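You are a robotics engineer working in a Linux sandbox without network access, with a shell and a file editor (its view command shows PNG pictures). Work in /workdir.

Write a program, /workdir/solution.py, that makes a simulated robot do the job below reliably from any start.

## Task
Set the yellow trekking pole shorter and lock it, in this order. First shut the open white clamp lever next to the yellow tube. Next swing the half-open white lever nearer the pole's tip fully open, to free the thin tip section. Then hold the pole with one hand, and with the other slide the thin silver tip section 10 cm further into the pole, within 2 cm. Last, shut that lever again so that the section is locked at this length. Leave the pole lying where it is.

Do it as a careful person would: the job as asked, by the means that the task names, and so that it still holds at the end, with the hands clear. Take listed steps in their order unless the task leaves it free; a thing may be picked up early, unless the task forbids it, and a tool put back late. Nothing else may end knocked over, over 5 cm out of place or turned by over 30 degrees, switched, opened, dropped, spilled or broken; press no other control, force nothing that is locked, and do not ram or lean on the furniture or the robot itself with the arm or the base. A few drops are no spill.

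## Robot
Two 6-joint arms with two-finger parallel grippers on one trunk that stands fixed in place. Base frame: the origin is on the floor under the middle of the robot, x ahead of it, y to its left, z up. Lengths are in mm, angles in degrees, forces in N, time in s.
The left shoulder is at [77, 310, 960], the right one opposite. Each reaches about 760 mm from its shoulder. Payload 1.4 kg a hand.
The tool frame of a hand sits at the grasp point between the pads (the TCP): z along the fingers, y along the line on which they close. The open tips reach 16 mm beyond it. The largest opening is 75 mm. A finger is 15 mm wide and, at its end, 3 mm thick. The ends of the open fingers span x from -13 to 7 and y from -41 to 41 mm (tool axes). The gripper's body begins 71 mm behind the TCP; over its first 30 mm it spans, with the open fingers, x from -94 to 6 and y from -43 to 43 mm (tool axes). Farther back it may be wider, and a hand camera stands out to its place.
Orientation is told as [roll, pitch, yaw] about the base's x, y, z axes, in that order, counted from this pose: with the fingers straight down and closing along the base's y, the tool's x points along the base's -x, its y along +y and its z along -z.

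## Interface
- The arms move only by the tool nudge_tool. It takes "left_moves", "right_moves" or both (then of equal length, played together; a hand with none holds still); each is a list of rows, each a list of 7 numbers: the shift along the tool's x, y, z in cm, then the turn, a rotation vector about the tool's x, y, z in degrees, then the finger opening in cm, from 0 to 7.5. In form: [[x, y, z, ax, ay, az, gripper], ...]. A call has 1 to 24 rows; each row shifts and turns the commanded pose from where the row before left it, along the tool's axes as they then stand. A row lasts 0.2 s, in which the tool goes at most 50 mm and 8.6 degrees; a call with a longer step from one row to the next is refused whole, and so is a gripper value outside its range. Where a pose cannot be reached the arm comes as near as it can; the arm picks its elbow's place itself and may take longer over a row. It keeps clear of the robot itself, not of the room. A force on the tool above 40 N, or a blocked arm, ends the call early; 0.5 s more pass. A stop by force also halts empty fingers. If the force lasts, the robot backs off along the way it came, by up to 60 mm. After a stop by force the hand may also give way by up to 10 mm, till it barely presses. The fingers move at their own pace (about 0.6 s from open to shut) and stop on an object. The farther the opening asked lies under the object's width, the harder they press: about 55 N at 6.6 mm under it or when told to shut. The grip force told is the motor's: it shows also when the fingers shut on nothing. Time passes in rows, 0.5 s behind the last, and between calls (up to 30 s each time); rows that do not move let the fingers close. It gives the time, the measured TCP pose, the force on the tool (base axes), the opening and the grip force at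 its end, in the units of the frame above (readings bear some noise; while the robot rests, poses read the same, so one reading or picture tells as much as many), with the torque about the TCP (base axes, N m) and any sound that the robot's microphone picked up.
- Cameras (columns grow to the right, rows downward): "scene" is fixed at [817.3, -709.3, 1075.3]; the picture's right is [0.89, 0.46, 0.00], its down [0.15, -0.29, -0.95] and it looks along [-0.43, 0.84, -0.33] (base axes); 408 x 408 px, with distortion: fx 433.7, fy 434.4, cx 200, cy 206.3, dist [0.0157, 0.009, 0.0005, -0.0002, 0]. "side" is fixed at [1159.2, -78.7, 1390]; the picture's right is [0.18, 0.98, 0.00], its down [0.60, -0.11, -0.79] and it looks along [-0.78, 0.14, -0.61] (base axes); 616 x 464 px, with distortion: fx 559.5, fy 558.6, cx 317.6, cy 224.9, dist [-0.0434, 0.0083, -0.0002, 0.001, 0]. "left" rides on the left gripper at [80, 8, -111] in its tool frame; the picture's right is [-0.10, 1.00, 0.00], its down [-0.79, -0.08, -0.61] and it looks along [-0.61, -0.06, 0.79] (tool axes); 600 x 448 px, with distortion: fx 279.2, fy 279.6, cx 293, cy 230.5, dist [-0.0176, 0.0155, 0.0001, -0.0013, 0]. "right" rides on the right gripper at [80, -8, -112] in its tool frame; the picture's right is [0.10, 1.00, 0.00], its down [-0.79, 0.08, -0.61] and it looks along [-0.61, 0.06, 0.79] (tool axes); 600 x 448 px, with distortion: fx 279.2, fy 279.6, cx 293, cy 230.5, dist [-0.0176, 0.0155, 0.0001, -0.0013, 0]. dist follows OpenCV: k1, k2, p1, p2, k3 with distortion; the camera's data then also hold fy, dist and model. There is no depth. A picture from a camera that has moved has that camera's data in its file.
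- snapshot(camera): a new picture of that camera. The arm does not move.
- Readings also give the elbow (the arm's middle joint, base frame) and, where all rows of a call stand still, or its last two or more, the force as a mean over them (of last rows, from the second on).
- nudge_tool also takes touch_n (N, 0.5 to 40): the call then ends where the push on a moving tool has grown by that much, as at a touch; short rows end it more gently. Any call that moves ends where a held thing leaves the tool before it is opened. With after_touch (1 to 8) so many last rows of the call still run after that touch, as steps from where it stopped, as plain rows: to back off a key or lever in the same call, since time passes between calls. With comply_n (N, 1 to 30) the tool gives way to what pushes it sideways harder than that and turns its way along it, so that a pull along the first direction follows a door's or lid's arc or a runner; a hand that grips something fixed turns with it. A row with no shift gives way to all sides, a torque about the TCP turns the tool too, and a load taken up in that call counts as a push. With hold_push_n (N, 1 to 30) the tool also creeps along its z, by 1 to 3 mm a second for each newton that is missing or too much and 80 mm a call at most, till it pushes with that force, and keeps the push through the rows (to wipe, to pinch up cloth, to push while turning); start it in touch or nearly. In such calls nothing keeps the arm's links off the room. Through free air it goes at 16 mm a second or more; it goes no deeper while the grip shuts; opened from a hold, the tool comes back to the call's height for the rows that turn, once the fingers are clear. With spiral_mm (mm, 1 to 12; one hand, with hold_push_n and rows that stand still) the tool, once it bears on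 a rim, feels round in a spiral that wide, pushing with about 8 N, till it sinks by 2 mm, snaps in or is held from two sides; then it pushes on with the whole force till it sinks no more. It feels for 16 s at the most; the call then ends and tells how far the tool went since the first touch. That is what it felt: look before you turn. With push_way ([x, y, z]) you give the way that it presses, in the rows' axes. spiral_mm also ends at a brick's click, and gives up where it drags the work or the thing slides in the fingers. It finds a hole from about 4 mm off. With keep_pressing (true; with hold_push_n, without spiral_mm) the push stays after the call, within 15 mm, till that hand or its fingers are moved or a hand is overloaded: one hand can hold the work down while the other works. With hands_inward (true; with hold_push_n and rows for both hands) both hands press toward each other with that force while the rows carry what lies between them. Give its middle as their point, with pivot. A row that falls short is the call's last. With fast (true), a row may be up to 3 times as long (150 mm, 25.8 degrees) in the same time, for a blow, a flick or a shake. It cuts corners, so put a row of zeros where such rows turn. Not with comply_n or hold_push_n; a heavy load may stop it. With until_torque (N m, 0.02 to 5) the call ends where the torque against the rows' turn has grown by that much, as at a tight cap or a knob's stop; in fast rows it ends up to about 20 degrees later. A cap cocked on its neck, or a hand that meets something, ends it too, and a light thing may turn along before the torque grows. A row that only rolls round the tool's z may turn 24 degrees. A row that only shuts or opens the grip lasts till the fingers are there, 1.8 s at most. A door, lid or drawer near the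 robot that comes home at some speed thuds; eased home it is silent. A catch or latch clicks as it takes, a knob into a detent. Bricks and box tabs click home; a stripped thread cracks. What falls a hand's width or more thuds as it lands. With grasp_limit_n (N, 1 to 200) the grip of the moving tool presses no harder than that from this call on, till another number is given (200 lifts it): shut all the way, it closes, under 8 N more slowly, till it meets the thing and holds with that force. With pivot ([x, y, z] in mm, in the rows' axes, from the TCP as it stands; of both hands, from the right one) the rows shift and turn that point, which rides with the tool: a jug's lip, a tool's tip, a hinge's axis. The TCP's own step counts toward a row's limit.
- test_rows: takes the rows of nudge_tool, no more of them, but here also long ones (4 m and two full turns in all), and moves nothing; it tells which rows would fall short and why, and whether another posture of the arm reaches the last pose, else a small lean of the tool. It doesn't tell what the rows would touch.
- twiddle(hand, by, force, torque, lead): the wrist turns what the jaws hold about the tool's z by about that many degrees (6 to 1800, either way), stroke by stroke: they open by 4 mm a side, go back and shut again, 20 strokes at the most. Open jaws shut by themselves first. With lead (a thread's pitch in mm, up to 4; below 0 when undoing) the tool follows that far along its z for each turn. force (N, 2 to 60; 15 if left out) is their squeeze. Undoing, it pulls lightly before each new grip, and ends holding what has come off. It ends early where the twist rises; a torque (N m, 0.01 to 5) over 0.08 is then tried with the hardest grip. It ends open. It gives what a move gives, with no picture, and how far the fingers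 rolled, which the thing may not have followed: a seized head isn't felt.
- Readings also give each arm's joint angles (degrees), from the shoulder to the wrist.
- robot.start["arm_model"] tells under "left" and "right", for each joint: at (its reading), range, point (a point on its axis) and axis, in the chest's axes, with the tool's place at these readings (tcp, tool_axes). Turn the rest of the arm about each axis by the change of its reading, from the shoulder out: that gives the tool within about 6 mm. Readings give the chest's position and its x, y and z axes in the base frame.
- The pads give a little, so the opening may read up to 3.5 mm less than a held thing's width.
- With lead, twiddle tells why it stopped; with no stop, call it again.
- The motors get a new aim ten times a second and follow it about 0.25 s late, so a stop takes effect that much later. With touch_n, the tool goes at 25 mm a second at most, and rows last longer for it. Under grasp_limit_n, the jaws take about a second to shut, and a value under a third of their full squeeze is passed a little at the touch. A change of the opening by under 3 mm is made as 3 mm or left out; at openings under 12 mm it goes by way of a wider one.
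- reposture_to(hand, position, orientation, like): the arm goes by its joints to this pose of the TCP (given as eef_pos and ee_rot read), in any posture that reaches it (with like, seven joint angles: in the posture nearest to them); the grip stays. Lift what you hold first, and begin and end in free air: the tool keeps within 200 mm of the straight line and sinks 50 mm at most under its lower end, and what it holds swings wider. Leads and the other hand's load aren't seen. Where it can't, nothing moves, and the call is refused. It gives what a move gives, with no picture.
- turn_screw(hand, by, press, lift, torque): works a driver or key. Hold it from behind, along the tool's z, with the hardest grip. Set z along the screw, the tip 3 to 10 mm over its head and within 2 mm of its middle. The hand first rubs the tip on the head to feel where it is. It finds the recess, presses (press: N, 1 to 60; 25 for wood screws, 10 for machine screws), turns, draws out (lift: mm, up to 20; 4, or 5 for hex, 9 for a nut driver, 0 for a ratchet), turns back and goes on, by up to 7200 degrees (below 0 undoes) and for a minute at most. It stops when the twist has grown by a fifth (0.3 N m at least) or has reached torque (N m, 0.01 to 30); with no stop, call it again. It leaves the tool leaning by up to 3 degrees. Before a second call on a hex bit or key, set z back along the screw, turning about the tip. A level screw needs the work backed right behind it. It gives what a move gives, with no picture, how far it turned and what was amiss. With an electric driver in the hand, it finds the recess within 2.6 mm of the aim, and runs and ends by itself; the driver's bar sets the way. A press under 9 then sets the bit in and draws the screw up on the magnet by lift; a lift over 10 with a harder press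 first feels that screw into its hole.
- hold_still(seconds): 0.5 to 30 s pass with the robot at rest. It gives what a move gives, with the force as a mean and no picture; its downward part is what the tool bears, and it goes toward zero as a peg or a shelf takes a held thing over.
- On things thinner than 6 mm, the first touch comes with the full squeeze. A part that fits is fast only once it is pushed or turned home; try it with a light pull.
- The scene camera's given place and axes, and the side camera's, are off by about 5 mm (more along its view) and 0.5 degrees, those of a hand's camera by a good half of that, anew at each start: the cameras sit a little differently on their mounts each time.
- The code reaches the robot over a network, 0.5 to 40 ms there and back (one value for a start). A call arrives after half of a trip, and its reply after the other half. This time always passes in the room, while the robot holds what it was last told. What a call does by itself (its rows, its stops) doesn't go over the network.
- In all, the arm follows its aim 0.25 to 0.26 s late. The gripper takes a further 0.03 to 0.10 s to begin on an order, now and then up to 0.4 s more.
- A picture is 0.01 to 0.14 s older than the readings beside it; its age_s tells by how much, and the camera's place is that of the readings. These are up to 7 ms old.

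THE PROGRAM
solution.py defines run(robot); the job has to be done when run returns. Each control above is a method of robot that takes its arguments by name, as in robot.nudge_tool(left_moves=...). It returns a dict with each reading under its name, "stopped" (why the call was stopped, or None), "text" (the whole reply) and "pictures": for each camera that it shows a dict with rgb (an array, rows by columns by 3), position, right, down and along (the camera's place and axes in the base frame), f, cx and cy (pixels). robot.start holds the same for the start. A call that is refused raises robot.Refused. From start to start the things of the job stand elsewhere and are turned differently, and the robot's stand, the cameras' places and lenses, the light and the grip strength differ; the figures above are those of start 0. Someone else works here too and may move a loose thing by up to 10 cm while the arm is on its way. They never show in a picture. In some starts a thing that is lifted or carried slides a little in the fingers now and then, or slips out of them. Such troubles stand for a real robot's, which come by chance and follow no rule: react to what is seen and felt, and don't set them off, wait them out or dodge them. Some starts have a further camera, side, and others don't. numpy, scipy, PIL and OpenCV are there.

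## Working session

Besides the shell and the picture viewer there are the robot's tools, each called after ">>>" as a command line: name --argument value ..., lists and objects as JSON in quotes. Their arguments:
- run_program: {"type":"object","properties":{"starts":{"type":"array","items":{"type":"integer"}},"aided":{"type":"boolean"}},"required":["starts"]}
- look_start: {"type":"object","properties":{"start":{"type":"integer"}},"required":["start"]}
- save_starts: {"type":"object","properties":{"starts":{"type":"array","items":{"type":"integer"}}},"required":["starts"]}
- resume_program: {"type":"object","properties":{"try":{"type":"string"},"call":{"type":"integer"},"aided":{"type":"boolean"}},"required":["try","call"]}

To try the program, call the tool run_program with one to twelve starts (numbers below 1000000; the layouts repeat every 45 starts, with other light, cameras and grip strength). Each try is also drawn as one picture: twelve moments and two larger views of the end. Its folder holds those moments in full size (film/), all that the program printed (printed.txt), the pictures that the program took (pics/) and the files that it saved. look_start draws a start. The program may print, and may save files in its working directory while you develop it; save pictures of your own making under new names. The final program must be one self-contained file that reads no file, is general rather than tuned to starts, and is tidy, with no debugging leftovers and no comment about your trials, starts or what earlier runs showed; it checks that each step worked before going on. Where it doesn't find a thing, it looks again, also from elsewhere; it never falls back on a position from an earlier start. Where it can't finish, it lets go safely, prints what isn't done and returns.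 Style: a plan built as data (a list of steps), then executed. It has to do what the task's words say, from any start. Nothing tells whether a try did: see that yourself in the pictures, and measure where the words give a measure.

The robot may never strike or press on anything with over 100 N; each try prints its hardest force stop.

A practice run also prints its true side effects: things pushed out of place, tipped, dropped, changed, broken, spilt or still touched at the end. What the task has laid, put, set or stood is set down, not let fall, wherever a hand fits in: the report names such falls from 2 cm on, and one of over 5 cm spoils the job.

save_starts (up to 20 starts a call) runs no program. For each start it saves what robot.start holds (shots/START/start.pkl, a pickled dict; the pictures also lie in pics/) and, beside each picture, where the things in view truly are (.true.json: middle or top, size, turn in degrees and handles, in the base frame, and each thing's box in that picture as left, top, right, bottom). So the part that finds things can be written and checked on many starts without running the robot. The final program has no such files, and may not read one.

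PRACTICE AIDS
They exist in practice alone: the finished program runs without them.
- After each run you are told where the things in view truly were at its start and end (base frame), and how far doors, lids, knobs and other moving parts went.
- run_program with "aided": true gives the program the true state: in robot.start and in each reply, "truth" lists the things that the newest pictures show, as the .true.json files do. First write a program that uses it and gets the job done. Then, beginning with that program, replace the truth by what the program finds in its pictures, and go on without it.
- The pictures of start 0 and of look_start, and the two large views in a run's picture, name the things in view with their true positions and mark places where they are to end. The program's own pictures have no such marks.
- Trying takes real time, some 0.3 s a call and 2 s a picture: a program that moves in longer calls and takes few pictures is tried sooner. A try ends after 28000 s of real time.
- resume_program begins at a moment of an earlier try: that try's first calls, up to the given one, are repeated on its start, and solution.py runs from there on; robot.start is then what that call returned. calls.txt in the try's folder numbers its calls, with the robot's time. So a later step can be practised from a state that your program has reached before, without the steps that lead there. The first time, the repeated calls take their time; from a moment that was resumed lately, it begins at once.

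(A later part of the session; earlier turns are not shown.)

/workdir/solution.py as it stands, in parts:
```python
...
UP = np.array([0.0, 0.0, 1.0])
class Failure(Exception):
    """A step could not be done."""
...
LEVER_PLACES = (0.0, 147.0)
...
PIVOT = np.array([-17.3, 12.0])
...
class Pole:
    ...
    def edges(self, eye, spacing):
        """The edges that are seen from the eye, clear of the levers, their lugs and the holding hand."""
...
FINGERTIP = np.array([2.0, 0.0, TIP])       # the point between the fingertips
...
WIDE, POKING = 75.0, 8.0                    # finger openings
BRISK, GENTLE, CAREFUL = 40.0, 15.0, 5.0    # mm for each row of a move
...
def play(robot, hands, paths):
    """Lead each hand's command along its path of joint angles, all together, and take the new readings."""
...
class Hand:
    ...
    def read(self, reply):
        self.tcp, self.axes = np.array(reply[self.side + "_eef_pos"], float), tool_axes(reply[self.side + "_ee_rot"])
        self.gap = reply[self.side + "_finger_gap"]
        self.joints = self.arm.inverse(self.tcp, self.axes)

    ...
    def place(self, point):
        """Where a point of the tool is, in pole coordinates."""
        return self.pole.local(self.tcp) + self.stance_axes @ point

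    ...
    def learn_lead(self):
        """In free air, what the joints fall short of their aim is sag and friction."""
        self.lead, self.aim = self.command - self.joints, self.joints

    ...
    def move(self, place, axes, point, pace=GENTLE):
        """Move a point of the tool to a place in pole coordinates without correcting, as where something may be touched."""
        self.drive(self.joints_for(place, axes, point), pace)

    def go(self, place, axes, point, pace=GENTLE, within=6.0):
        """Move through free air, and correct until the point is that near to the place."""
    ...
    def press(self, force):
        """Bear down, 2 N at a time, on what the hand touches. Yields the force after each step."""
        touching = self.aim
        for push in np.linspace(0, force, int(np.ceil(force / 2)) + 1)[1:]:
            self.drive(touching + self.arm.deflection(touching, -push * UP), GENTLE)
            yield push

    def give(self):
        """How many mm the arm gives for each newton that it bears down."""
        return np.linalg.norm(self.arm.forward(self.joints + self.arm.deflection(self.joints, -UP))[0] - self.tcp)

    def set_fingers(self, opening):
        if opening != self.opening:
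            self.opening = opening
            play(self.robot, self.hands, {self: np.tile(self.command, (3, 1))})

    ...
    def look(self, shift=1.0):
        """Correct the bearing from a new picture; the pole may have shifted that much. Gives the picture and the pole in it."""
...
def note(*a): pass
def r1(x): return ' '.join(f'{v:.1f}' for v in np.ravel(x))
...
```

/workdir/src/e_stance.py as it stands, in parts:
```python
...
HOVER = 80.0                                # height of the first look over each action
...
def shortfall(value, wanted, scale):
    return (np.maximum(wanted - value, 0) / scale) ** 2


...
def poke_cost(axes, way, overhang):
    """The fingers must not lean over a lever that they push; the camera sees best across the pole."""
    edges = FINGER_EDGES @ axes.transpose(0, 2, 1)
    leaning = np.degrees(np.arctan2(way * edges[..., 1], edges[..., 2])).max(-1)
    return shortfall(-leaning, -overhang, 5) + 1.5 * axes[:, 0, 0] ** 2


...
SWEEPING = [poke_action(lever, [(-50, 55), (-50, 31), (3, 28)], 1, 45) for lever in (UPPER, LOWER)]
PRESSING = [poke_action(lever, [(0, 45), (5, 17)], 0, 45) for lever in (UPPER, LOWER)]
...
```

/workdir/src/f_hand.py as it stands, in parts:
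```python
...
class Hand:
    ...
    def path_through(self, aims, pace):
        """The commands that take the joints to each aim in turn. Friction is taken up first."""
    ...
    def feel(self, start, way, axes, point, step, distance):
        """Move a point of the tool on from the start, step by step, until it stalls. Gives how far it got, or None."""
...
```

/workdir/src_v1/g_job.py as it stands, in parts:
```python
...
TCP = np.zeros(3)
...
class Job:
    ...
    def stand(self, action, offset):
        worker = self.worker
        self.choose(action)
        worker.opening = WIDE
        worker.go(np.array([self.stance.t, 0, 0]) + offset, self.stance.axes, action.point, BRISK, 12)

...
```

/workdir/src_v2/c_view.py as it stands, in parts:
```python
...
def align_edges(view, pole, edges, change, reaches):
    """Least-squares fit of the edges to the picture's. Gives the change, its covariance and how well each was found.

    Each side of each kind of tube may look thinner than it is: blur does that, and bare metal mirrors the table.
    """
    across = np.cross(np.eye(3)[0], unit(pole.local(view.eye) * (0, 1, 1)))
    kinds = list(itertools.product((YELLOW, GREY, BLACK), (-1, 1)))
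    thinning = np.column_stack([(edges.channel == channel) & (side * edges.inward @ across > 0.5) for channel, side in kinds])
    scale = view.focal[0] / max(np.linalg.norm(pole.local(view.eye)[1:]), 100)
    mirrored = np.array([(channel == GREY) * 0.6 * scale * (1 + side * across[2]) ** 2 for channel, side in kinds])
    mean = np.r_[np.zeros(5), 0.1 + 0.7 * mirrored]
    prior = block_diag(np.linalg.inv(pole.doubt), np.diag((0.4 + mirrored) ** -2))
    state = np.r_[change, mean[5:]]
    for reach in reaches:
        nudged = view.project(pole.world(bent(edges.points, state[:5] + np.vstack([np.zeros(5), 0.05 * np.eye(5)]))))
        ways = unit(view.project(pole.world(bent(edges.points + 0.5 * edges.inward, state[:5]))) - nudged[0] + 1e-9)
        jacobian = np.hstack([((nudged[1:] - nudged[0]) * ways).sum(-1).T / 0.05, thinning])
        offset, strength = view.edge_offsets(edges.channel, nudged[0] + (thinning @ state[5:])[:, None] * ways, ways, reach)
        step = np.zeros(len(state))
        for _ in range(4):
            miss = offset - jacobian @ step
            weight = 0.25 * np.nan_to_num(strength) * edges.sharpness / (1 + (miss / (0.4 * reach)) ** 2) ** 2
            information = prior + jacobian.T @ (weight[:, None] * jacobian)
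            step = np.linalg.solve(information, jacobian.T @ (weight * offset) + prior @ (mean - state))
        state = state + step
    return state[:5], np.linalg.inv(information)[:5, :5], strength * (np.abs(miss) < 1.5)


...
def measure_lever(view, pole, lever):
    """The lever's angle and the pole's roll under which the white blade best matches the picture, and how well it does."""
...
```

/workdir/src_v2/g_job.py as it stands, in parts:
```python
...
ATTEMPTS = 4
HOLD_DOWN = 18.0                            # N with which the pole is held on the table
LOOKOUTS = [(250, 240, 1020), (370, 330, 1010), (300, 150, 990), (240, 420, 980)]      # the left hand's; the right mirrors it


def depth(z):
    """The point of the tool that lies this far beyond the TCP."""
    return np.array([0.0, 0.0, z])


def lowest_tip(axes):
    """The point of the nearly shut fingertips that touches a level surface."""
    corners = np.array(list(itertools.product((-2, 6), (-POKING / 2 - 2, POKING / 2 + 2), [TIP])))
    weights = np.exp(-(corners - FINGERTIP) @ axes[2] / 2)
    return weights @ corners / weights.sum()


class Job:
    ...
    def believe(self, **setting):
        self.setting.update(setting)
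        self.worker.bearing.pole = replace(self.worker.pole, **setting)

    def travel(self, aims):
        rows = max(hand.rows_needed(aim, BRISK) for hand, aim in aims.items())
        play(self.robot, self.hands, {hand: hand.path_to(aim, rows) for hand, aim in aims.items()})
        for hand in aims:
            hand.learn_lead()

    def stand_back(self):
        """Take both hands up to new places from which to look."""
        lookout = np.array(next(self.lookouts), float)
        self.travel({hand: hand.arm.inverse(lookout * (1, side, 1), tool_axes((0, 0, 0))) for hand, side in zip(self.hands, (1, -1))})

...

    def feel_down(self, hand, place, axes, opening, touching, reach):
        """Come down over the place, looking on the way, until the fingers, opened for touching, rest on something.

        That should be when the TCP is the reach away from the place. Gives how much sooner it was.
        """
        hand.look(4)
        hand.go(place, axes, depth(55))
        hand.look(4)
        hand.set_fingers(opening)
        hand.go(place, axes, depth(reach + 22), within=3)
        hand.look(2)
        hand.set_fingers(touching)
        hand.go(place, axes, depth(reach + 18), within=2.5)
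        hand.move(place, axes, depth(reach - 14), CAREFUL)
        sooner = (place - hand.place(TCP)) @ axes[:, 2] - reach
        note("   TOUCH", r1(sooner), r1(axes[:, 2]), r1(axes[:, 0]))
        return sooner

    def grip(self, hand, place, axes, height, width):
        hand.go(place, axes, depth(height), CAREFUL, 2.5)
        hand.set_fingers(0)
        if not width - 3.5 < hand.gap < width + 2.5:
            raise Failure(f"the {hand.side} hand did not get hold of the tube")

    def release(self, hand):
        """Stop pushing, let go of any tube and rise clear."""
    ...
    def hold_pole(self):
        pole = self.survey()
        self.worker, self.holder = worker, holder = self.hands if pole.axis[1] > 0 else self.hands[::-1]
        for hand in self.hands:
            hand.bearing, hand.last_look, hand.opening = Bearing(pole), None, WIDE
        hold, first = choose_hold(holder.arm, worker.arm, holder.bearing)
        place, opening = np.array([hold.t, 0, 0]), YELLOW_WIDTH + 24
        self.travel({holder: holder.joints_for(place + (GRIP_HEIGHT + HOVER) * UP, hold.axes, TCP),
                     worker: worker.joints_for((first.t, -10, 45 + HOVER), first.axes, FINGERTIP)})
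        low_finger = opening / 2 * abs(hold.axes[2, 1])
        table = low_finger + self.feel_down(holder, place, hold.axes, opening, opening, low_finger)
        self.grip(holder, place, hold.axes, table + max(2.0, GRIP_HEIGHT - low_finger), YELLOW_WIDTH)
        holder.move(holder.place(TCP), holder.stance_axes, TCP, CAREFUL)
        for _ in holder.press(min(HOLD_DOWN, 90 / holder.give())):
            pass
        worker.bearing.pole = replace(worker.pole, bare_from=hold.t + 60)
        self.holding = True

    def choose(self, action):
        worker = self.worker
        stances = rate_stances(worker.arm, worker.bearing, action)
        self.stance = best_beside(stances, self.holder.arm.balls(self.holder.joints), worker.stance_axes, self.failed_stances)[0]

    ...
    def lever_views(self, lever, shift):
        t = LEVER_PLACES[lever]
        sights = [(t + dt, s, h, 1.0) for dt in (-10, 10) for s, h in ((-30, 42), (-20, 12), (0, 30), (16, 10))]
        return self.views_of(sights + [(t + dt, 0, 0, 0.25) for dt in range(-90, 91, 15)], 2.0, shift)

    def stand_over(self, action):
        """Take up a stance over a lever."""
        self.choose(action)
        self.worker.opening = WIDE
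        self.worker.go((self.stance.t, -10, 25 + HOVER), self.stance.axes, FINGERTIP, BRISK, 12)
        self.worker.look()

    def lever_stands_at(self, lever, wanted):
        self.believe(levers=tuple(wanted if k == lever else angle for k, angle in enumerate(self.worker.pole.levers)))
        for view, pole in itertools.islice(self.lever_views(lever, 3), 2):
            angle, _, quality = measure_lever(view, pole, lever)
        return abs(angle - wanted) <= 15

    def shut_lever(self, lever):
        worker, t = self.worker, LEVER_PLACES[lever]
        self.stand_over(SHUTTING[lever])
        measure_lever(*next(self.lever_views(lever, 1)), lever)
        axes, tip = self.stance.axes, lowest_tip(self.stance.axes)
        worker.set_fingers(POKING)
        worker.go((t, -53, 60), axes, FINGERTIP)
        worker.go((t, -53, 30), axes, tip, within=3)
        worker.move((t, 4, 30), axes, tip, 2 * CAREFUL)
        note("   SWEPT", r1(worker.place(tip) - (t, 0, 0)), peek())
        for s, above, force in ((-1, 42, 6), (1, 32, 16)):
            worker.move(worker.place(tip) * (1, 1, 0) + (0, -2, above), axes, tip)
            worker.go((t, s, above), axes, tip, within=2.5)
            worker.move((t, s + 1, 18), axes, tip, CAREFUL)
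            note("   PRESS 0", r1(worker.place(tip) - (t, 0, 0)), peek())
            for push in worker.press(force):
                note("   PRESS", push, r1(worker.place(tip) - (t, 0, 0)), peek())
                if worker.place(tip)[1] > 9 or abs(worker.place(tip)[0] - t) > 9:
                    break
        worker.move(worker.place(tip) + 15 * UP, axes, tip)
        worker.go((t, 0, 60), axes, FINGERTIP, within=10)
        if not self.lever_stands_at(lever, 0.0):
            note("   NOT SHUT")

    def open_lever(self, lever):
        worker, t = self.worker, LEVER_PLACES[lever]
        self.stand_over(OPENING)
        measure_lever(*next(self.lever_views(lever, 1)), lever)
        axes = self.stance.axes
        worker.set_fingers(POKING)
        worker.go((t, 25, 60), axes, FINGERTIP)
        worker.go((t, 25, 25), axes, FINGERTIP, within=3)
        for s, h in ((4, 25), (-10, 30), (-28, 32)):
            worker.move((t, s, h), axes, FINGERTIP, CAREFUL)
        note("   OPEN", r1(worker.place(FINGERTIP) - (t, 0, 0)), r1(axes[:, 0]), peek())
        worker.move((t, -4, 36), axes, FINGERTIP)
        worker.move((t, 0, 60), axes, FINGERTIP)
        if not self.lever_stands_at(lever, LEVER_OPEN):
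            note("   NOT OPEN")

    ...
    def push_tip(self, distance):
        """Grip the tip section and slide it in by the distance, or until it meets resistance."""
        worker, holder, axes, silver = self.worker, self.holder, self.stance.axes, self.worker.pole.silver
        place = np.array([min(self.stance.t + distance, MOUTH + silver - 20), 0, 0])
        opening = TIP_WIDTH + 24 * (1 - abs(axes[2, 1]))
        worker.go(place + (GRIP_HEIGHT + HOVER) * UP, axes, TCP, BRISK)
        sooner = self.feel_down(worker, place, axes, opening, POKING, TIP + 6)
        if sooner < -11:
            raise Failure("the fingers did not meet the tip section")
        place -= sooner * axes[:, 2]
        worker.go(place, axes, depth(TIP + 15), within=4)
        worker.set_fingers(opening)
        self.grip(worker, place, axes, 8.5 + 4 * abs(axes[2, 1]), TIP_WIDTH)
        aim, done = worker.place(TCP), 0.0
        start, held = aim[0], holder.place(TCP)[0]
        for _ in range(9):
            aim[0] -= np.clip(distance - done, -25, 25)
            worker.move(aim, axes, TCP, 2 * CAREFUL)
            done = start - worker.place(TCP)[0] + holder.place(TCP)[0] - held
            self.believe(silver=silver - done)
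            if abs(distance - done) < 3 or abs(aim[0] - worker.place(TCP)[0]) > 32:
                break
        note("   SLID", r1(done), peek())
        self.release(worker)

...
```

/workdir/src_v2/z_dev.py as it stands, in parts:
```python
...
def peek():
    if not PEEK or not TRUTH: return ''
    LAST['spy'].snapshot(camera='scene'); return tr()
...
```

```bash
cd /workdir; python - <<'EOF'
def sub(f, a, b):
    s = open(f).read(); assert s.count(a) == 1, (f, a, s.count(a)); open(f, 'w').write(s.replace(a, b))
sub('src/e_stance.py', "return shortfall(-leaning, -overhang, 5) + 1.5", "return shortfall(-leaning, -overhang, 5) + shortfall(edges[..., 2].min(-1), 0.3, 0.1) + 1.5")
sub('src/c_view.py', "np.diag((0.4 + mirrored) ** -2)", "np.diag((1.0 + mirrored) ** -2)")
f='src/g_job.py'
s=open(f).read()
def cut(a,b,new):
    global s
    i=s.index(a); j=s.index(b); s=s[:i]+new+s[j:]
s=s.replace('''HOLD_DOWN = 18.0                            # N with which the pole is held on the table
''','''HOLD_DOWN = 18.0                            # N with which the pole is held on the table
LONGEST_GIVE = 85.0                         # an arm that rests farther than this from its command counts as blocked
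SHUTTING_FORCES = (21.0, 15.0)              # N on the upper and the lower lever
PRESSED_RADIUS = 23.5                       # how far from its pivot a lever is pressed
''')
cut('    def travel(self','    def stand_back', '''    def travel(self, aims):
        play(self.robot, self.hands, {hand: hand.path_through([aim], BRISK) for hand, aim in aims.items()})
        for hand in aims:
            hand.learn_lead()

''')
cut('    def feel_down(self','    def grip(self','''    def feel_down(self, hand, place, axes, opening, touching, reach):
        """Come down over the place, looking on the way, until the fingers, opened for touching, rest on something.

        That should be when the TCP is the reach away from the place. Gives how much sooner it was.
        """
        hand.look(4)
        hand.go(place, axes, depth(60))
        hand.look(4)
        hand.set_fingers(opening)
        hand.go(place, axes, depth(reach + 24), within=3)
        hand.look(2)
        hand.set_fingers(touching)
        hand.go(place, axes, depth(reach + 20), within=2.5)
        travelled = hand.feel(place, axes[:, 2], axes, depth(reach + 20), 5.0, 34.0)
        if travelled is None:
            raise Failure(f"the {hand.side} hand felt nothing under it")
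        note("   TOUCH", r1(20 - travelled), r1(axes[:, 2]), r1(axes[:, 0]))
        return 20 - travelled

''')
s=s.replace('''        holder.move(holder.place(TCP), holder.stance_axes, TCP, CAREFUL)
        for _ in holder.press(min(HOLD_DOWN, 90 / holder.give())):
            pass
''','''        holder.press(holder.place(TCP), holder.stance_axes, TCP, np.linspace(0, min(HOLD_DOWN, LONGEST_GIVE / holder.give()), 12))
''')
cut('    def stand_over(self','    def open_lever','''    def stand_over(self, action):
        """Take up a stance over a lever, and choose it anew once the lever has been seen from there."""
        self.release(self.worker)
        self.choose(action)
        self.worker.opening = WIDE
        self.worker.go((self.stance.t, -10, 25 + HOVER), self.stance.axes, FINGERTIP, BRISK, 12)
        self.worker.look()
        self.choose(action)

    def believe_lever(self, lever, angle):
        self.believe(levers=tuple(angle if k == lever else other for k, other in enumerate(self.worker.pole.levers)))

    def lever_stands_at(self, lever, wanted):
        self.believe_lever(lever, wanted)
        for view, pole in itertools.islice(self.lever_views(lever, 3), 2):
            angle, _, quality = measure_lever(view, pole, lever)
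        return abs(angle - wanted) <= 15

    def sweep_over(self, lever):
        """Draw the fingertips across an open lever, which lays it over until it begins to clamp."""
        worker, t = self.worker, LEVER_PLACES[lever]
        self.stand_over(SWEEPING[lever])
        measure_lever(*next(self.lever_views(lever, 1)), lever)
        axes, tip = self.stance.axes, lowest_tip(self.stance.axes)
        worker.set_fingers(POKING)
        worker.go((t, -50, 56), axes, tip)
        worker.go((t, -50, 30), axes, tip, within=3)
        worker.move((t, 3, 29), axes, tip, 2 * CAREFUL)
        note("   SWEPT", r1(worker.place(tip) - (t, 0, 0)), peek())
        worker.move(worker.place(tip) * (1, 1, 0) + (0, -3, 50), axes, tip)
        self.believe_lever(lever, 40.0)

    def press_down(self, lever, s, above, force):
        """Feel for the lever's blade from this height and press it down. Gives how high the fingertips then stand."""
        worker, t = self.worker, LEVER_PLACES[lever]
        axes, tip = self.stance.axes, lowest_tip(self.stance.axes)
        worker.set_fingers(POKING)
        worker.go((t, s, 52), axes, tip)
        worker.go((t, s, above), axes, tip, within=2.5)
        if worker.feel(np.array([t, s, above]), -UP, axes, tip, 3.0, above - 12) is None:
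            raise Failure("the fingertips did not meet the lever")
        for forces in ([1, 2], [3, 4], [5, 6], [*np.linspace(8, force, 6), force, force, 15, 10, 6]):
            dt, s, h = worker.place(tip) - (t, 0, 0)
            note("   PRESS", forces[0], r1([dt, s, h]), peek())
            if abs(dt) > 10 or not -9 < s < 12 or h < 9:
                raise Failure("the fingertips slid off the lever")
            on_blade = PIVOT[0] + np.sqrt(max(PRESSED_RADIUS ** 2 - (h - PIVOT[1]) ** 2, 0))
            worker.press((t, np.clip(on_blade, s - 3, s + 3), h), axes, tip, forces)
        note("   PRESSED", r1(worker.place(tip) - (t, 0, 0)), peek())
        pressed = worker.place(tip)
        worker.move(pressed, axes, tip)
        worker.move(pressed * (1, 1, 0) + 52 * UP, axes, tip)
        return pressed[2]

    def shut_lever(self, lever):
        self.sweep_over(lever)
        self.stand_over(PRESSING[lever])
        measure_lever(*next(self.lever_views(lever, 1)), lever)
        self.press_down(lever, 0, 40, SHUTTING_FORCES[lever])
        self.lever_stands_at(lever, 0.0)
        self.press_down(lever, 4, 32, SHUTTING_FORCES[lever])
        if not self.lever_stands_at(lever, 0.0):
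            note("   NOT SHUT")

''')
s=s.replace('''        if sooner < -11:
            raise Failure("the fingers did not meet the tip section")
''','''        if sooner < -12:
            raise Failure("the fingers did not meet the tip section")
''')
cut('        aim, done = worker.place(TCP), 0.0','        note("   SLID"','''        aim, done = worker.place(TCP), [0.0, 0.0]
        start, held = aim[0], holder.place(TCP)[0]
        for _ in range(16):
            step = np.clip(distance - done[-1], -15, 15)
            aim[0] -= step
            worker.move(aim, axes, TCP, 1.6 * CAREFUL)
            dragged = held - holder.place(TCP)[0]
            done.append(start - worker.place(TCP)[0] - dragged)
            self.believe(silver=silver - done[-1])
            stalled = abs(done[-3]) > 8 and abs(done[-1] - done[-3]) < 0.5 * abs(step)
            if abs(distance - done[-1]) < 4 or stalled or abs(dragged) > 14 or abs(aim[0] - worker.place(TCP)[0]) > 60:
                break
''')
s=s.replace('note("   SLID", r1(done), peek())','note("   SLID", r1(done[-3:]), "drag", r1(dragged), peek())')
open(f,'w').write(s)
EOF
./build.sh; echo "PEEK = True" >> solution.py
```

```text
(no output)
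```

>>> run_program --starts '[1,10,27]' --aided true

```text
start 1: the program ran to its end; ended at 250 s after 233 calls; force stops 0; side effects: none; picture: runs/018_start1/film.png
truly, at the start (base frame, mm): pole eight upper lever middle [670.0, -15.0, 742.0], turned to 110.0 degrees (shut 0.0, open 110.0); pole eight lower lever middle [670.0, 132.0, 742.0], turned to 60.0 degrees (shut 0.0, open 110.0); number eight trekking pole middle [642.0, -243.0, 729.0], turned 87.0 degrees; pole eight lower section middle [659.0, 171.0, 721.0], slid to 200.0 (shut 0.0, open 330.0); pole eight middle section middle [649.0, -45.0, 722.0], slid to 100.0 (shut 0.0, open 340.0); wrist strap middle [630.0, -452.0, 727.0]
truly, at the end (base frame, mm): pole eight upper lever middle [657.0, -16.0, 735.0], turned to -0.0 degrees (shut 0.0, open 110.0); pole eight lower lever middle [664.0, 131.0, 734.0], turned to -0.0 degrees (shut 0.0, open 110.0); number eight trekking pole middle [641.0, -244.0, 729.0], turned 87.0 degrees; pole eight lower section middle [654.0, 78.0, 721.0], slid to 108.5 (shut 0.0, open 330.0); pole eight upper thumb nut middle [666.0, -17.0, 712.0], turned to 360.0 degrees (shut 0.0, open 540.0); number one trekking pole middle [775.0, 184.0, 732.0], turned 92.0 degrees; pole eight middle section middle [648.0, -46.0, 722.0], slid to 100.1 (shut 0.0, open 340.0); number two trekking pole middle [815.0, 187.0, 732.0], turned 92.0 degrees; wrist strap middle [629.0, -453.0, 726.0]; wrist strap middle [779.0, -107.0, 715.0]; tool drawer middle [588.0, -338.0, 593.0], slid to 0.0 (shut 0.0, open 300.0); number three trekking pole middle [852.0, 192.0, 733.0], turned 92.0 degrees; wrist strap middle [818.0, -19.0, 730.0]; pole one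 middle section middle [769.0, 309.0, 726.0], slid to 27.0 (shut 0.0, open 340.0); pole two middle section middle [809.0, 292.0, 726.0], slid to 0.0 (shut 0.0, open 340.0); pole one lower section middle [768.0, 325.0, 726.0], slid to -0.0 (shut 0.0, open 330.0)
truly, parts that move: pole eight upper lever turns from 0 (shut) to 110 (open) degrees: 110 at the start, -0 to 110 on the way, -0 at the end; pole eight lower lever turns from 0 (shut) to 110 (open) degrees: 60 at the start, -0 to 110 on the way, -0 at the end; pole eight lower section slides from 0 (shut) to 330 (open) mm: 200 at the start, 108.5 to 200 on the way, 108.5 at the end; pole eight middle section slides from 0 (shut) to 340 (open) mm: 100 at the start, 100 to 100.1 on the way, 100.1 at the end; tool drawer slides from 0 (shut) to 300 (open) mm: 0 at the start, 0 to 0 on the way, 0 at the end; pole eight upper thumb nut turns from 0 (shut) to 540 (open) degrees: 360 at the start, 360 to 360 on the way, 360 at the end; pole one middle section slides from 0 (shut) to 340 (open) mm: 27 at the start, 27 to 27 on the way, 27 at the end; pole two middle section slides from 0 (shut) to 340 (open) mm: 0 at the start, 0 to 0 on the way, 0 at the end
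The pole is set shorter and locked.

start 10: the program ran to its end; ended at 262 s after 225 calls; force stops 0; side effects: none; picture: runs/018_start10/film.png
truly, at the start (base frame, mm): pole eight upper lever middle [373.0, 9.0, 742.0], turned to 110.0 degrees (shut 0.0, open 110.0); pole eight lower lever middle [346.0, -136.0, 742.0], turned to 60.0 degrees (shut 0.0, open 110.0); number eight trekking pole middle [443.0, 227.0, 729.0], turned -103.0 degrees; pole eight lower section middle [350.0, -176.0, 721.0], slid to 200.0 (shut 0.0, open 330.0); wrist strap middle [493.0, 430.0, 727.0]; pole eight upper thumb nut middle [376.0, 8.0, 712.0], turned to 360.0 degrees (shut 0.0, open 540.0); pole eight middle section middle [399.0, 34.0, 722.0], slid to 100.0 (shut 0.0, open 340.0); wrist strap middle [582.0, -360.0, 724.0]; spares drawer middle [412.0, -325.0, 593.0], slid to 0.0 (shut 0.0, open 300.0); wrist strap middle [637.0, -204.0, 715.0]
truly, at the end (base frame, mm): pole eight upper lever middle [385.0, 7.0, 735.0], turned to -0.0 degrees (shut 0.0, open 110.0); pole eight lower lever middle [351.0, -136.0, 734.0], turned to -0.0 degrees (shut 0.0, open 110.0); number eight trekking pole middle [444.0, 228.0, 729.0], turned -104.0 degrees; pole eight lower section middle [374.0, -76.0, 721.0], slid to 97.9 (shut 0.0, open 330.0); pole eight middle section middle [400.0, 34.0, 722.0], slid to 100.2 (shut 0.0, open 340.0); wrist strap middle [495.0, 431.0, 727.0]; wrist strap middle [643.0, 21.0, 715.0]; wrist strap middle [664.0, -62.0, 716.0]; wrist strap middle [637.0, -204.0, 715.0]; wrist strap middle [676.0, -136.0, 716.0]; wrist strap middle [731.0, -18.0, 730.0]; wrist strap middle [736.0, -95.0, 730.0]; wrist strap middle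 [582.0, -360.0, 724.0]; wrist strap middle [674.0, -295.0, 716.0]; wrist strap middle [711.0, -334.0, 726.0]; wrist strap middle [800.0, -172.0, 729.0]
truly, parts that move: pole eight upper lever turns from 0 (shut) to 110 (open) degrees: 110 at the start, -0 to 110 on the way, -0 at the end; pole eight lower lever turns from 0 (shut) to 110 (open) degrees: 60 at the start, -0 to 110 on the way, -0 at the end; pole eight lower section slides from 0 (shut) to 330 (open) mm: 200 at the start, 97.9 to 200 on the way, 97.9 at the end; pole eight upper thumb nut turns from 0 (shut) to 540 (open) degrees: 360 at the start, 360 to 360 on the way, 360 at the end; pole eight middle section slides from 0 (shut) to 340 (open) mm: 100 at the start, 100 to 100.2 on the way, 100.2 at the end; spares drawer slides from 0 (shut) to 300 (open) mm: 0 at the start, 0 to 0 on the way, 0 at the end; tool drawer slides from 0 (shut) to 300 (open) mm: 0 at the start, 0 to 0 on the way, 0 at the end; pole eight lower thumb nut turns from 0 (shut) to 540 (open) degrees: 360 at the start, 360 to 360.2 on the way, 360.2 at the end
The pole is set shorter and locked.

start 27: the program ran to its end; ended at 487 s after 429 calls; force stops 0; side effects: none; picture: runs/018_start27/film.png
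truly, at the start (base frame, mm): pole eight upper lever middle [354.0, -343.0, 742.0], turned to 110.0 degrees (shut 0.0, open 110.0); pole eight lower lever middle [357.0, -196.0, 741.0], turned to 60.0 degrees (shut 0.0, open 110.0); number eight trekking pole middle [321.0, -570.0, 729.0], turned 86.0 degrees; pole eight lower section middle [346.0, -157.0, 720.0], slid to 200.0 (shut 0.0, open 330.0); pole eight middle section middle [332.0, -372.0, 721.0], slid to 100.0 (shut 0.0, open 340.0); tool drawer middle [262.0, -462.0, 593.0], slid to 0.0 (shut 0.0, open 300.0); wrist strap middle [71.0, -693.0, 715.0]
truly, at the end (base frame, mm): pole eight upper lever middle [344.0, -351.0, 734.0], turned to -0.0 degrees (shut 0.0, open 110.0); pole eight lower lever middle [355.0, -204.0, 734.0], turned to -0.0 degrees (shut 0.0, open 110.0); number eight trekking pole middle [321.0, -578.0, 729.0], turned 86.0 degrees; pole eight lower section middle [343.0, -262.0, 721.0], slid to 103.2 (shut 0.0, open 330.0); pole eight middle section middle [334.0, -381.0, 721.0], slid to 100.0 (shut 0.0, open 340.0); pole eight upper thumb nut middle [353.0, -352.0, 711.0], turned to 360.0 degrees (shut 0.0, open 540.0); tool drawer middle [262.0, -462.0, 593.0], slid to 0.0 (shut 0.0, open 300.0); wrist strap middle [302.0, -787.0, 727.0]; wrist strap middle [71.0, -693.0, 715.0]; wrist strap middle [32.0, -781.0, 730.0]; wrist strap middle [-12.0, -714.0, 716.0]; wrist strap middle [-45.0, -786.0, 730.0]
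truly, parts that move: pole eight upper lever turns from 0 (shut) to 110 (open) degrees: 110 at the start, -0 to 110 on the way, -0 at the end; pole eight lower lever turns from 0 (shut) to 110 (open) degrees: 60 at the start, -0 to 79.6 on the way, -0 at the end; pole eight lower section slides from 0 (shut) to 330 (open) mm: 200 at the start, 103.2 to 200 on the way, 103.2 at the end; pole eight middle section slides from 0 (shut) to 340 (open) mm: 100 at the start, 100 to 100 on the way, 100 at the end; tool drawer slides from 0 (shut) to 300 (open) mm: 0 at the start, 0 to 0 on the way, 0 at the end; pole eight upper thumb nut turns from 0 (shut) to 540 (open) degrees: 360 at the start, 360 to 360 on the way, 360 at the end; pole eight lower thumb nut turns from 0 (shut) to 540 (open) degrees: 360 at the start, 360 to 360 on the way, 360 at the end
Could not shut the upper lever: stopped in row 12 (left hand): the arm was blocked; the commanded pose is now the measured one
Could not shut the lower lever: the fingertips slid off the lever
The pole is set shorter and locked.
```

```bash
cd /workdir; grep -E "==|STANCE|FELT|TOUCH|PRESS|SWEPT|OPEN|LEVER|SLID|SILVER|PRINT|FAIL|LOOSE" runs/018_start1/log.txt | cut -c1-130
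```

```text
== take hold of the pole 0
   FELT 5.0 0.7 -2.6 3.6 7.7 13.3 17.4 18.1 19.2
   TOUCH 0.8 0.0 -0.3 -1.0 1.0 0.0 -0.0
== shut the upper lever 28
   STANCE 0.0 c 11.1 x 0.8 -0.5 -0.2 z -0.5 -0.6 -0.6
   STANCE 0.0 c 14.5 x 0.8 -0.6 -0.2 z -0.6 -0.5 -0.6
   LEVER 0 105.00 -0.67 0.17 [110 60 200 100] view 0.6 0.1 0.8
   SWEPT 0.9 -2.6 29.8 [44 60 200 100]
   STANCE 0.0 c 4.7 x 0.8 -0.6 0.1 z -0.3 -0.6 -0.7
   STANCE 0.0 c 4.7 x 0.8 -0.6 0.1 z -0.3 -0.6 -0.7
   LEVER 0 65.00 -0.74 0.00 [44 60 200 100] view 0.6 0.3 0.8
   FELT 3.0 -0.4 6.6 8.6 9.5 10.4 10.9 11.1
   PRESS 1 -0.9 -2.5 28.9 [44 60 200 100]
   PRESS 3 -1.8 -0.6 27.5 [41 60 200 100]
   PRESS 5 -2.0 0.6 24.9 [37 60 200 100]
   PRESS 8.0 -2.1 3.9 19.0 [24 60 200 100]
   PRESSED -0.6 11.8 11.4 [-0 60 200 100]
   LEVER 0 5.00 -3.95 0.15 [-0 60 200 100] view 0.6 0.3 0.7
   LEVER 0 10.00 -1.15 0.19 [-0 60 200 100] view 0.4 0.2 0.9
   FELT 3.0 1.4 1.3 5.6 9.5 10.4 15.6 15.2 15.8
   PRESS 1 -0.6 3.5 16.2 [-0 60 200 100]
   PRESS 3 -1.3 3.9 15.4 [-0 60 200 100]
   PRESS 5 -1.3 4.7 14.0 [-0 60 200 100]
   PRESS 8.0 -1.6 5.2 12.3 [-0 60 200 100]
   PRESSED -1.6 5.4 13.9 [-0 60 200 100]
   LEVER 0 10.00 -4.13 0.16 [-0 60 200 100] view 0.6 0.3 0.8
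   LEVER 0 10.00 -1.20 0.19 [-0 60 200 100] view 0.4 0.2 0.9
== open the lower lever 97
   STANCE 147.0 c 3.8 x 0.9 -0.4 -0.1 z -0.3 -0.5 -0.8
   STANCE 147.0 c 3.8 x 0.9 -0.4 -0.1 z -0.3 -0.5 -0.8
   LEVER 1 40.00 -1.82 0.05 [-0 60 200 100] view 0.6 0.2 0.7
   OPEN -2.2 -6.7 22.4 0.9 -0.4 -0.1 [-0 110 200 100]
   LEVER 1 95.00 -1.44 0.06 [-0 110 200 100] view 0.7 0.2 0.7
   LEVER 1 90.00 -1.31 0.09 [-0 110 200 100] view 0.4 0.1 0.9
   NOT OPEN
== slide the tip section in 115
   STANCE 220.0 c 6.7 x 1.0 -0.1 -0.2 z -0.2 -0.4 -0.9
   SILVER 209.0 5.6 [-0 110 200 100]
   FELT 5.0 -0.1 5.1 8.8 11.5 12.3 13.1
   TOUCH 6.9 -0.2 -0.4 -0.9 1.0 -0.1 -0.2
   SLID 71.3 85.7 98.8 drag 0.1 [-0 110 108 100]
   SILVER 114.0 5.6 [-0 110 108 100]
== shut the lower lever 159
   STANCE 147.0 c 4.6 x 0.9 -0.4 -0.1 z -0.3 -0.6 -0.8
   STANCE 147.0 c 4.6 x 0.9 -0.4 -0.1 z -0.3 -0.6 -0.8
   LEVER 1 90.00 0.60 0.04 [-0 110 108 100] view 0.6 0.3 0.7
   SWEPT -0.5 -0.3 32.7 [-0 43 108 100]
   STANCE 147.0 c 3.1 x 0.9 -0.3 -0.0 z -0.2 -0.5 -0.8
   STANCE 147.0 c 3.1 x 0.9 -0.3 -0.0 z -0.2 -0.5 -0.8
   LEVER 1 65.00 0.77 0.00 [-0 42 108 100] view 0.7 0.2 0.7
   FELT 3.0 2.0 3.2 7.9 8.0 7.5 9.2
   PRESS 1 0.3 -0.0 30.8 [-0 40 108 100]
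   PRESS 3 0.9 0.9 30.0 [-0 40 108 100]
   PRESS 5 0.4 1.4 28.7 [-0 40 108 100]
   PRESS 8.0 0.2 3.8 24.8 [-0 30 108 100]
   PRESSED 0.7 6.5 19.4 [-0 4 108 100]
   LEVER 1 0.00 -2.33 0.18 [-0 4 108 100] view 0.6 0.2 0.7
   LEVER 1 10.00 -2.27 0.20 [-0 4 108 100] view 0.4 0.2 0.9
   FELT 3.0 -1.9 4.4 5.7 9.6 10.0 10.0
   PRESS 1 0.0 3.6 22.0 [-0 4 108 100]
   PRESS 3 -1.1 4.6 20.9 [-0 4 108 100]
   PRESS 5 0.3 5.1 19.7 [-0 4 108 100]
   PRESS 8.0 -0.8 5.6 18.6 [-0 4 108 100]
   PRESSED 0.4 5.0 19.3 [-0 -0 108 100]
   LEVER 1 10.00 -2.22 0.17 [-0 -0 108 100] view 0.7 0.2 0.7
   LEVER 1 10.00 -2.22 0.20 [-0 -0 108 100] view 0.4 0.2 0.9
== let go of the pole 228
PRINT The pole is set shorter and locked.
```

```bash
cd /workdir; grep -E "==|STANCE|FELT|TOUCH|PRESS|SWEPT|OPEN|LEVER|SLID|SILVER|PRINT|FAIL|LOOSE" runs/018_start27/log.txt | cut -c1-130
```

```text
== take hold of the pole 0
   FELT 5.0 1.2 3.8 9.3 13.1 13.4 13.5
   TOUCH 6.5 0.0 0.0 -1.0 1.0 0.0 0.0
== shut the upper lever 20
   STANCE 0.0 c 9.5 x -0.2 0.8 -0.5 z -0.7 -0.4 -0.5
   STANCE 0.0 c 9.6 x 0.0 0.7 -0.7 z -0.7 -0.4 -0.5
   LEVER 0 110.00 -2.25 0.55 [110 60 200 100] view 0.7 0.6 0.4
   SWEPT 0.9 -6.7 28.5 [43 60 200 100]
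   STANCE 0.0 c 5.0 x 0.2 -1.0 0.1 z -0.7 -0.2 -0.7
   STANCE 0.0 c 4.9 x 0.2 -1.0 0.1 z -0.7 -0.2 -0.7
   LEVER 0 95.00 0.34 0.00 [43 60 200 100] view 0.6 -0.1 0.8
   FELT 3.0 -0.4 0.2 5.2 6.5 7.7 8.3
   PRESS 1 -2.7 -1.1 31.7 [40 60 200 100]
   PRESS 3 -0.0 -3.5 30.3 [40 60 200 100]
   PRESS 5 1.3 -1.6 27.0 [34 60 200 100]
   PRESS 8.0 2.1 2.5 21.6 [24 60 200 100]
   PRESSED 2.5 7.3 13.9 [-0 60 200 100]
   LEVER 0 5.00 0.96 0.48 [-0 60 200 100] view 0.6 -0.1 0.8
   LEVER 0 0.00 0.90 0.36 [-0 60 200 100] view 0.7 -0.2 0.7
   FELT 3.0 1.9 -1.3 1.2
   PRESS 1 -2.0 3.4 30.8 [-0 60 200 100]
   PRESS 3 6.3 4.4 18.5 [-0 60 200 100]
   PRESS 5 4.4 7.4 16.4 [-0 60 200 100]
   PRESS 8.0 3.6 8.6 15.1 [-0 60 200 100]
PRINT Could not shut the upper lever: stopped in row 12 (left hand): the arm was blocked; the commanded pose is now the measured o
   FELT 5.0 0.9 4.7 8.3 13.3 13.7 14.3
   TOUCH 5.7 0.0 0.0 -1.0 1.0 0.0 0.0
== shut the upper lever 109
   STANCE 0.0 c 11.6 x -0.3 0.9 -0.3 z -0.7 -0.4 -0.5
   STANCE 0.0 c 11.7 x 0.0 0.7 -0.7 z -0.7 -0.4 -0.5
   LEVER 0 30.00 0.78 0.00 [-0 60 200 100] view 0.7 0.6 0.4
   SWEPT 9.0 6.6 21.3 [-0 60 200 100]
   STANCE 0.0 c 7.7 x 0.0 0.9 -0.5 z -0.7 -0.3 -0.6
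   STANCE 0.0 c 7.4 x 0.0 0.9 -0.5 z -0.7 -0.3 -0.6
   LEVER 0 0.00 -0.24 0.18 [-0 60 200 100] view 0.7 0.6 0.5
   FELT 3.0 -2.2 6.5 6.9 11.5 16.1 18.7 21.7 22.7 23.5 23.4 23.5
   PRESS 1 -0.9 1.2 16.5 [-0 60 200 100]
   PRESS 3 0.4 2.6 15.2 [-0 60 200 100]
   PRESS 5 0.9 3.5 14.5 [-0 60 200 100]
   PRESS 8.0 0.9 4.2 13.1 [-0 60 200 100]
   PRESSED 5.6 4.0 13.4 [-0 60 200 100]
   LEVER 0 0.00 -4.90 0.58 [-0 60 200 100] view 0.7 0.5 0.5
   LEVER 0 45.00 1.09 0.00 [-0 60 200 100] view 0.8 0.5 0.4
   FELT 3.0 8.6 9.4 8.5 9.1 8.5 12.7 14.2 14.4
   PRESS 1 2.4 5.4 17.6 [-0 60 200 100]
   PRESS 3 2.2 7.1 16.3 [-0 60 200 100]
   PRESS 5 3.7 7.5 15.7 [-0 60 200 100]
   PRESS 8.0 3.9 8.8 14.1 [-0 60 200 100]
   PRESSED 15.6 14.1 2.9 [-0 60 200 100]
   LEVER 0 0.00 -1.73 0.36 [-0 60 200 100] view 0.7 0.5 0.5
   LEVER 0 45.00 1.23 0.00 [-0 60 200 100] view 0.8 0.5 0.4
== open the lower lever 192
   STANCE 147.0 c 1.3 x 0.5 -0.9 0.0 z -0.3 -0.2 -0.9
   STANCE 147.0 c 1.2 x 0.5 -0.9 -0.1 z -0.3 -0.1 -0.9
   LEVER 1 95.00 1.35 0.00 [-0 60 200 100] view 0.5 -0.2 0.8
   OPEN 1.8 3.4 29.2 0.5 -0.9 -0.1 [-0 78 200 100]
   LEVER 1 85.00 2.16 0.21 [-0 80 200 100] view 0.6 -0.2 0.8
   LEVER 1 80.00 2.11 0.39 [-0 80 200 100] view 0.7 -0.0 0.7
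   NOT OPEN
== slide the tip section in 220
   STANCE 245.0 c 1.0 x 1.0 -0.0 -0.2 z -0.2 -0.1 -1.0
   SILVER 207.0 4.2 [-0 80 200 100]
   FELT 5.0 -1.1 2.7 8.2 12.5 14.6 15.1
   TOUCH 4.9 -0.2 -0.1 -1.0 1.0 -0.0 -0.2
   SLID 68.9 83.7 99.9 drag 0.5 [-0 80 103 100]
   SILVER 105.0 6.9 [-0 80 103 100]
== shut the lower lever 282
   STANCE 147.0 c 2.2 x 0.4 -0.9 -0.2 z -0.5 -0.1 -0.9
   STANCE 147.0 c 2.0 x 0.5 -0.9 -0.1 z -0.4 -0.1 -0.9
   LEVER 1 105.00 1.31 0.00 [-0 80 103 100] view 0.5 -0.2 0.8
   SWEPT 4.0 -1.8 36.4 [-0 36 103 100]
   STANCE 147.0 c 1.2 x 0.3 -0.9 0.2 z -0.2 -0.3 -0.9
   STANCE 147.0 c 1.2 x 0.3 -0.9 0.2 z -0.2 -0.3 -0.9
   LEVER 1 35.00 -0.21 0.18 [-0 36 103 100] view 0.4 -0.1 0.9
   FELT 3.0 3.0 3.7 5.4 5.6 5.9
   PRESS 1 7.4 4.4 34.1 [-0 30 103 100]
   PRESS 3 7.6 6.0 32.4 [-0 28 103 100]
   PRESS 5 6.8 8.7 30.1 [-0 24 103 100]
   PRESS 8.0 7.1 12.1 24.7 [-0 14 103 100]
PRINT Could not shut the lower lever: the fingertips slid off the lever
   FELT 5.0 -0.3 5.4 10.3 13.9 14.3 14.4
   TOUCH 5.6 0.0 0.0 -1.0 1.0 0.0 0.0
== shut the lower lever 354
   STANCE 147.0 c 2.1 x -0.5 0.9 -0.2 z -0.3 -0.4 -0.9
   STANCE 147.0 c 2.0 x -0.5 0.9 -0.2 z -0.3 -0.4 -0.9
   LEVER 1 10.00 0.56 0.57 [-0 14 103 100] view 0.4 0.7 0.7
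   SWEPT 0.8 4.2 24.8 [-0 14 103 100]
   STANCE 147.0 c 1.4 x -0.2 0.9 -0.2 z -0.3 -0.3 -0.9
   STANCE 147.0 c 1.5 x -0.2 0.9 -0.2 z -0.3 -0.3 -0.9
   LEVER 1 50.00 0.00 0.00 [-0 14 103 100] view 0.5 0.5 0.7
   FELT 3.0 0.2 3.6 4.5 6.7 10.6 11.3 14.7 17.6 17.8 18.0
   PRESS 1 -2.6 -2.9 22.0 [-0 14 103 100]
   PRESS 3 -1.0 -2.7 21.6 [-0 14 103 100]
   PRESS 5 -1.5 -1.4 21.3 [-0 14 103 100]
   PRESS 8.0 -1.2 -0.8 20.2 [-0 14 103 100]
   PRESSED 3.6 1.7 16.8 [-0 -0 103 100]
   LEVER 1 0.00 -2.69 0.56 [-0 -0 103 100] view 0.5 0.5 0.7
   LEVER 1 0.00 -8.69 0.57 [-0 -0 103 100] view 0.3 0.5 0.8
   FELT 3.0 1.5 2.3 4.5 7.4 11.7 11.8 12.1
   PRESS 1 1.0 3.8 19.9 [-0 -0 103 100]
   PRESS 3 0.4 5.1 19.6 [-0 -0 103 100]
   PRESS 5 0.6 5.5 18.7 [-0 -0 103 100]
   PRESS 8.0 1.1 6.1 17.5 [-0 -0 103 100]
   PRESSED 0.4 5.9 18.6 [-0 -0 103 100]
   LEVER 1 0.00 -5.71 0.58 [-0 -0 103 100] view 0.5 0.5 0.7
   LEVER 1 0.00 -5.70 0.54 [-0 -0 103 100] view 0.2 0.5 0.8
== let go of the pole 424
PRINT The pole is set shorter and locked.
```

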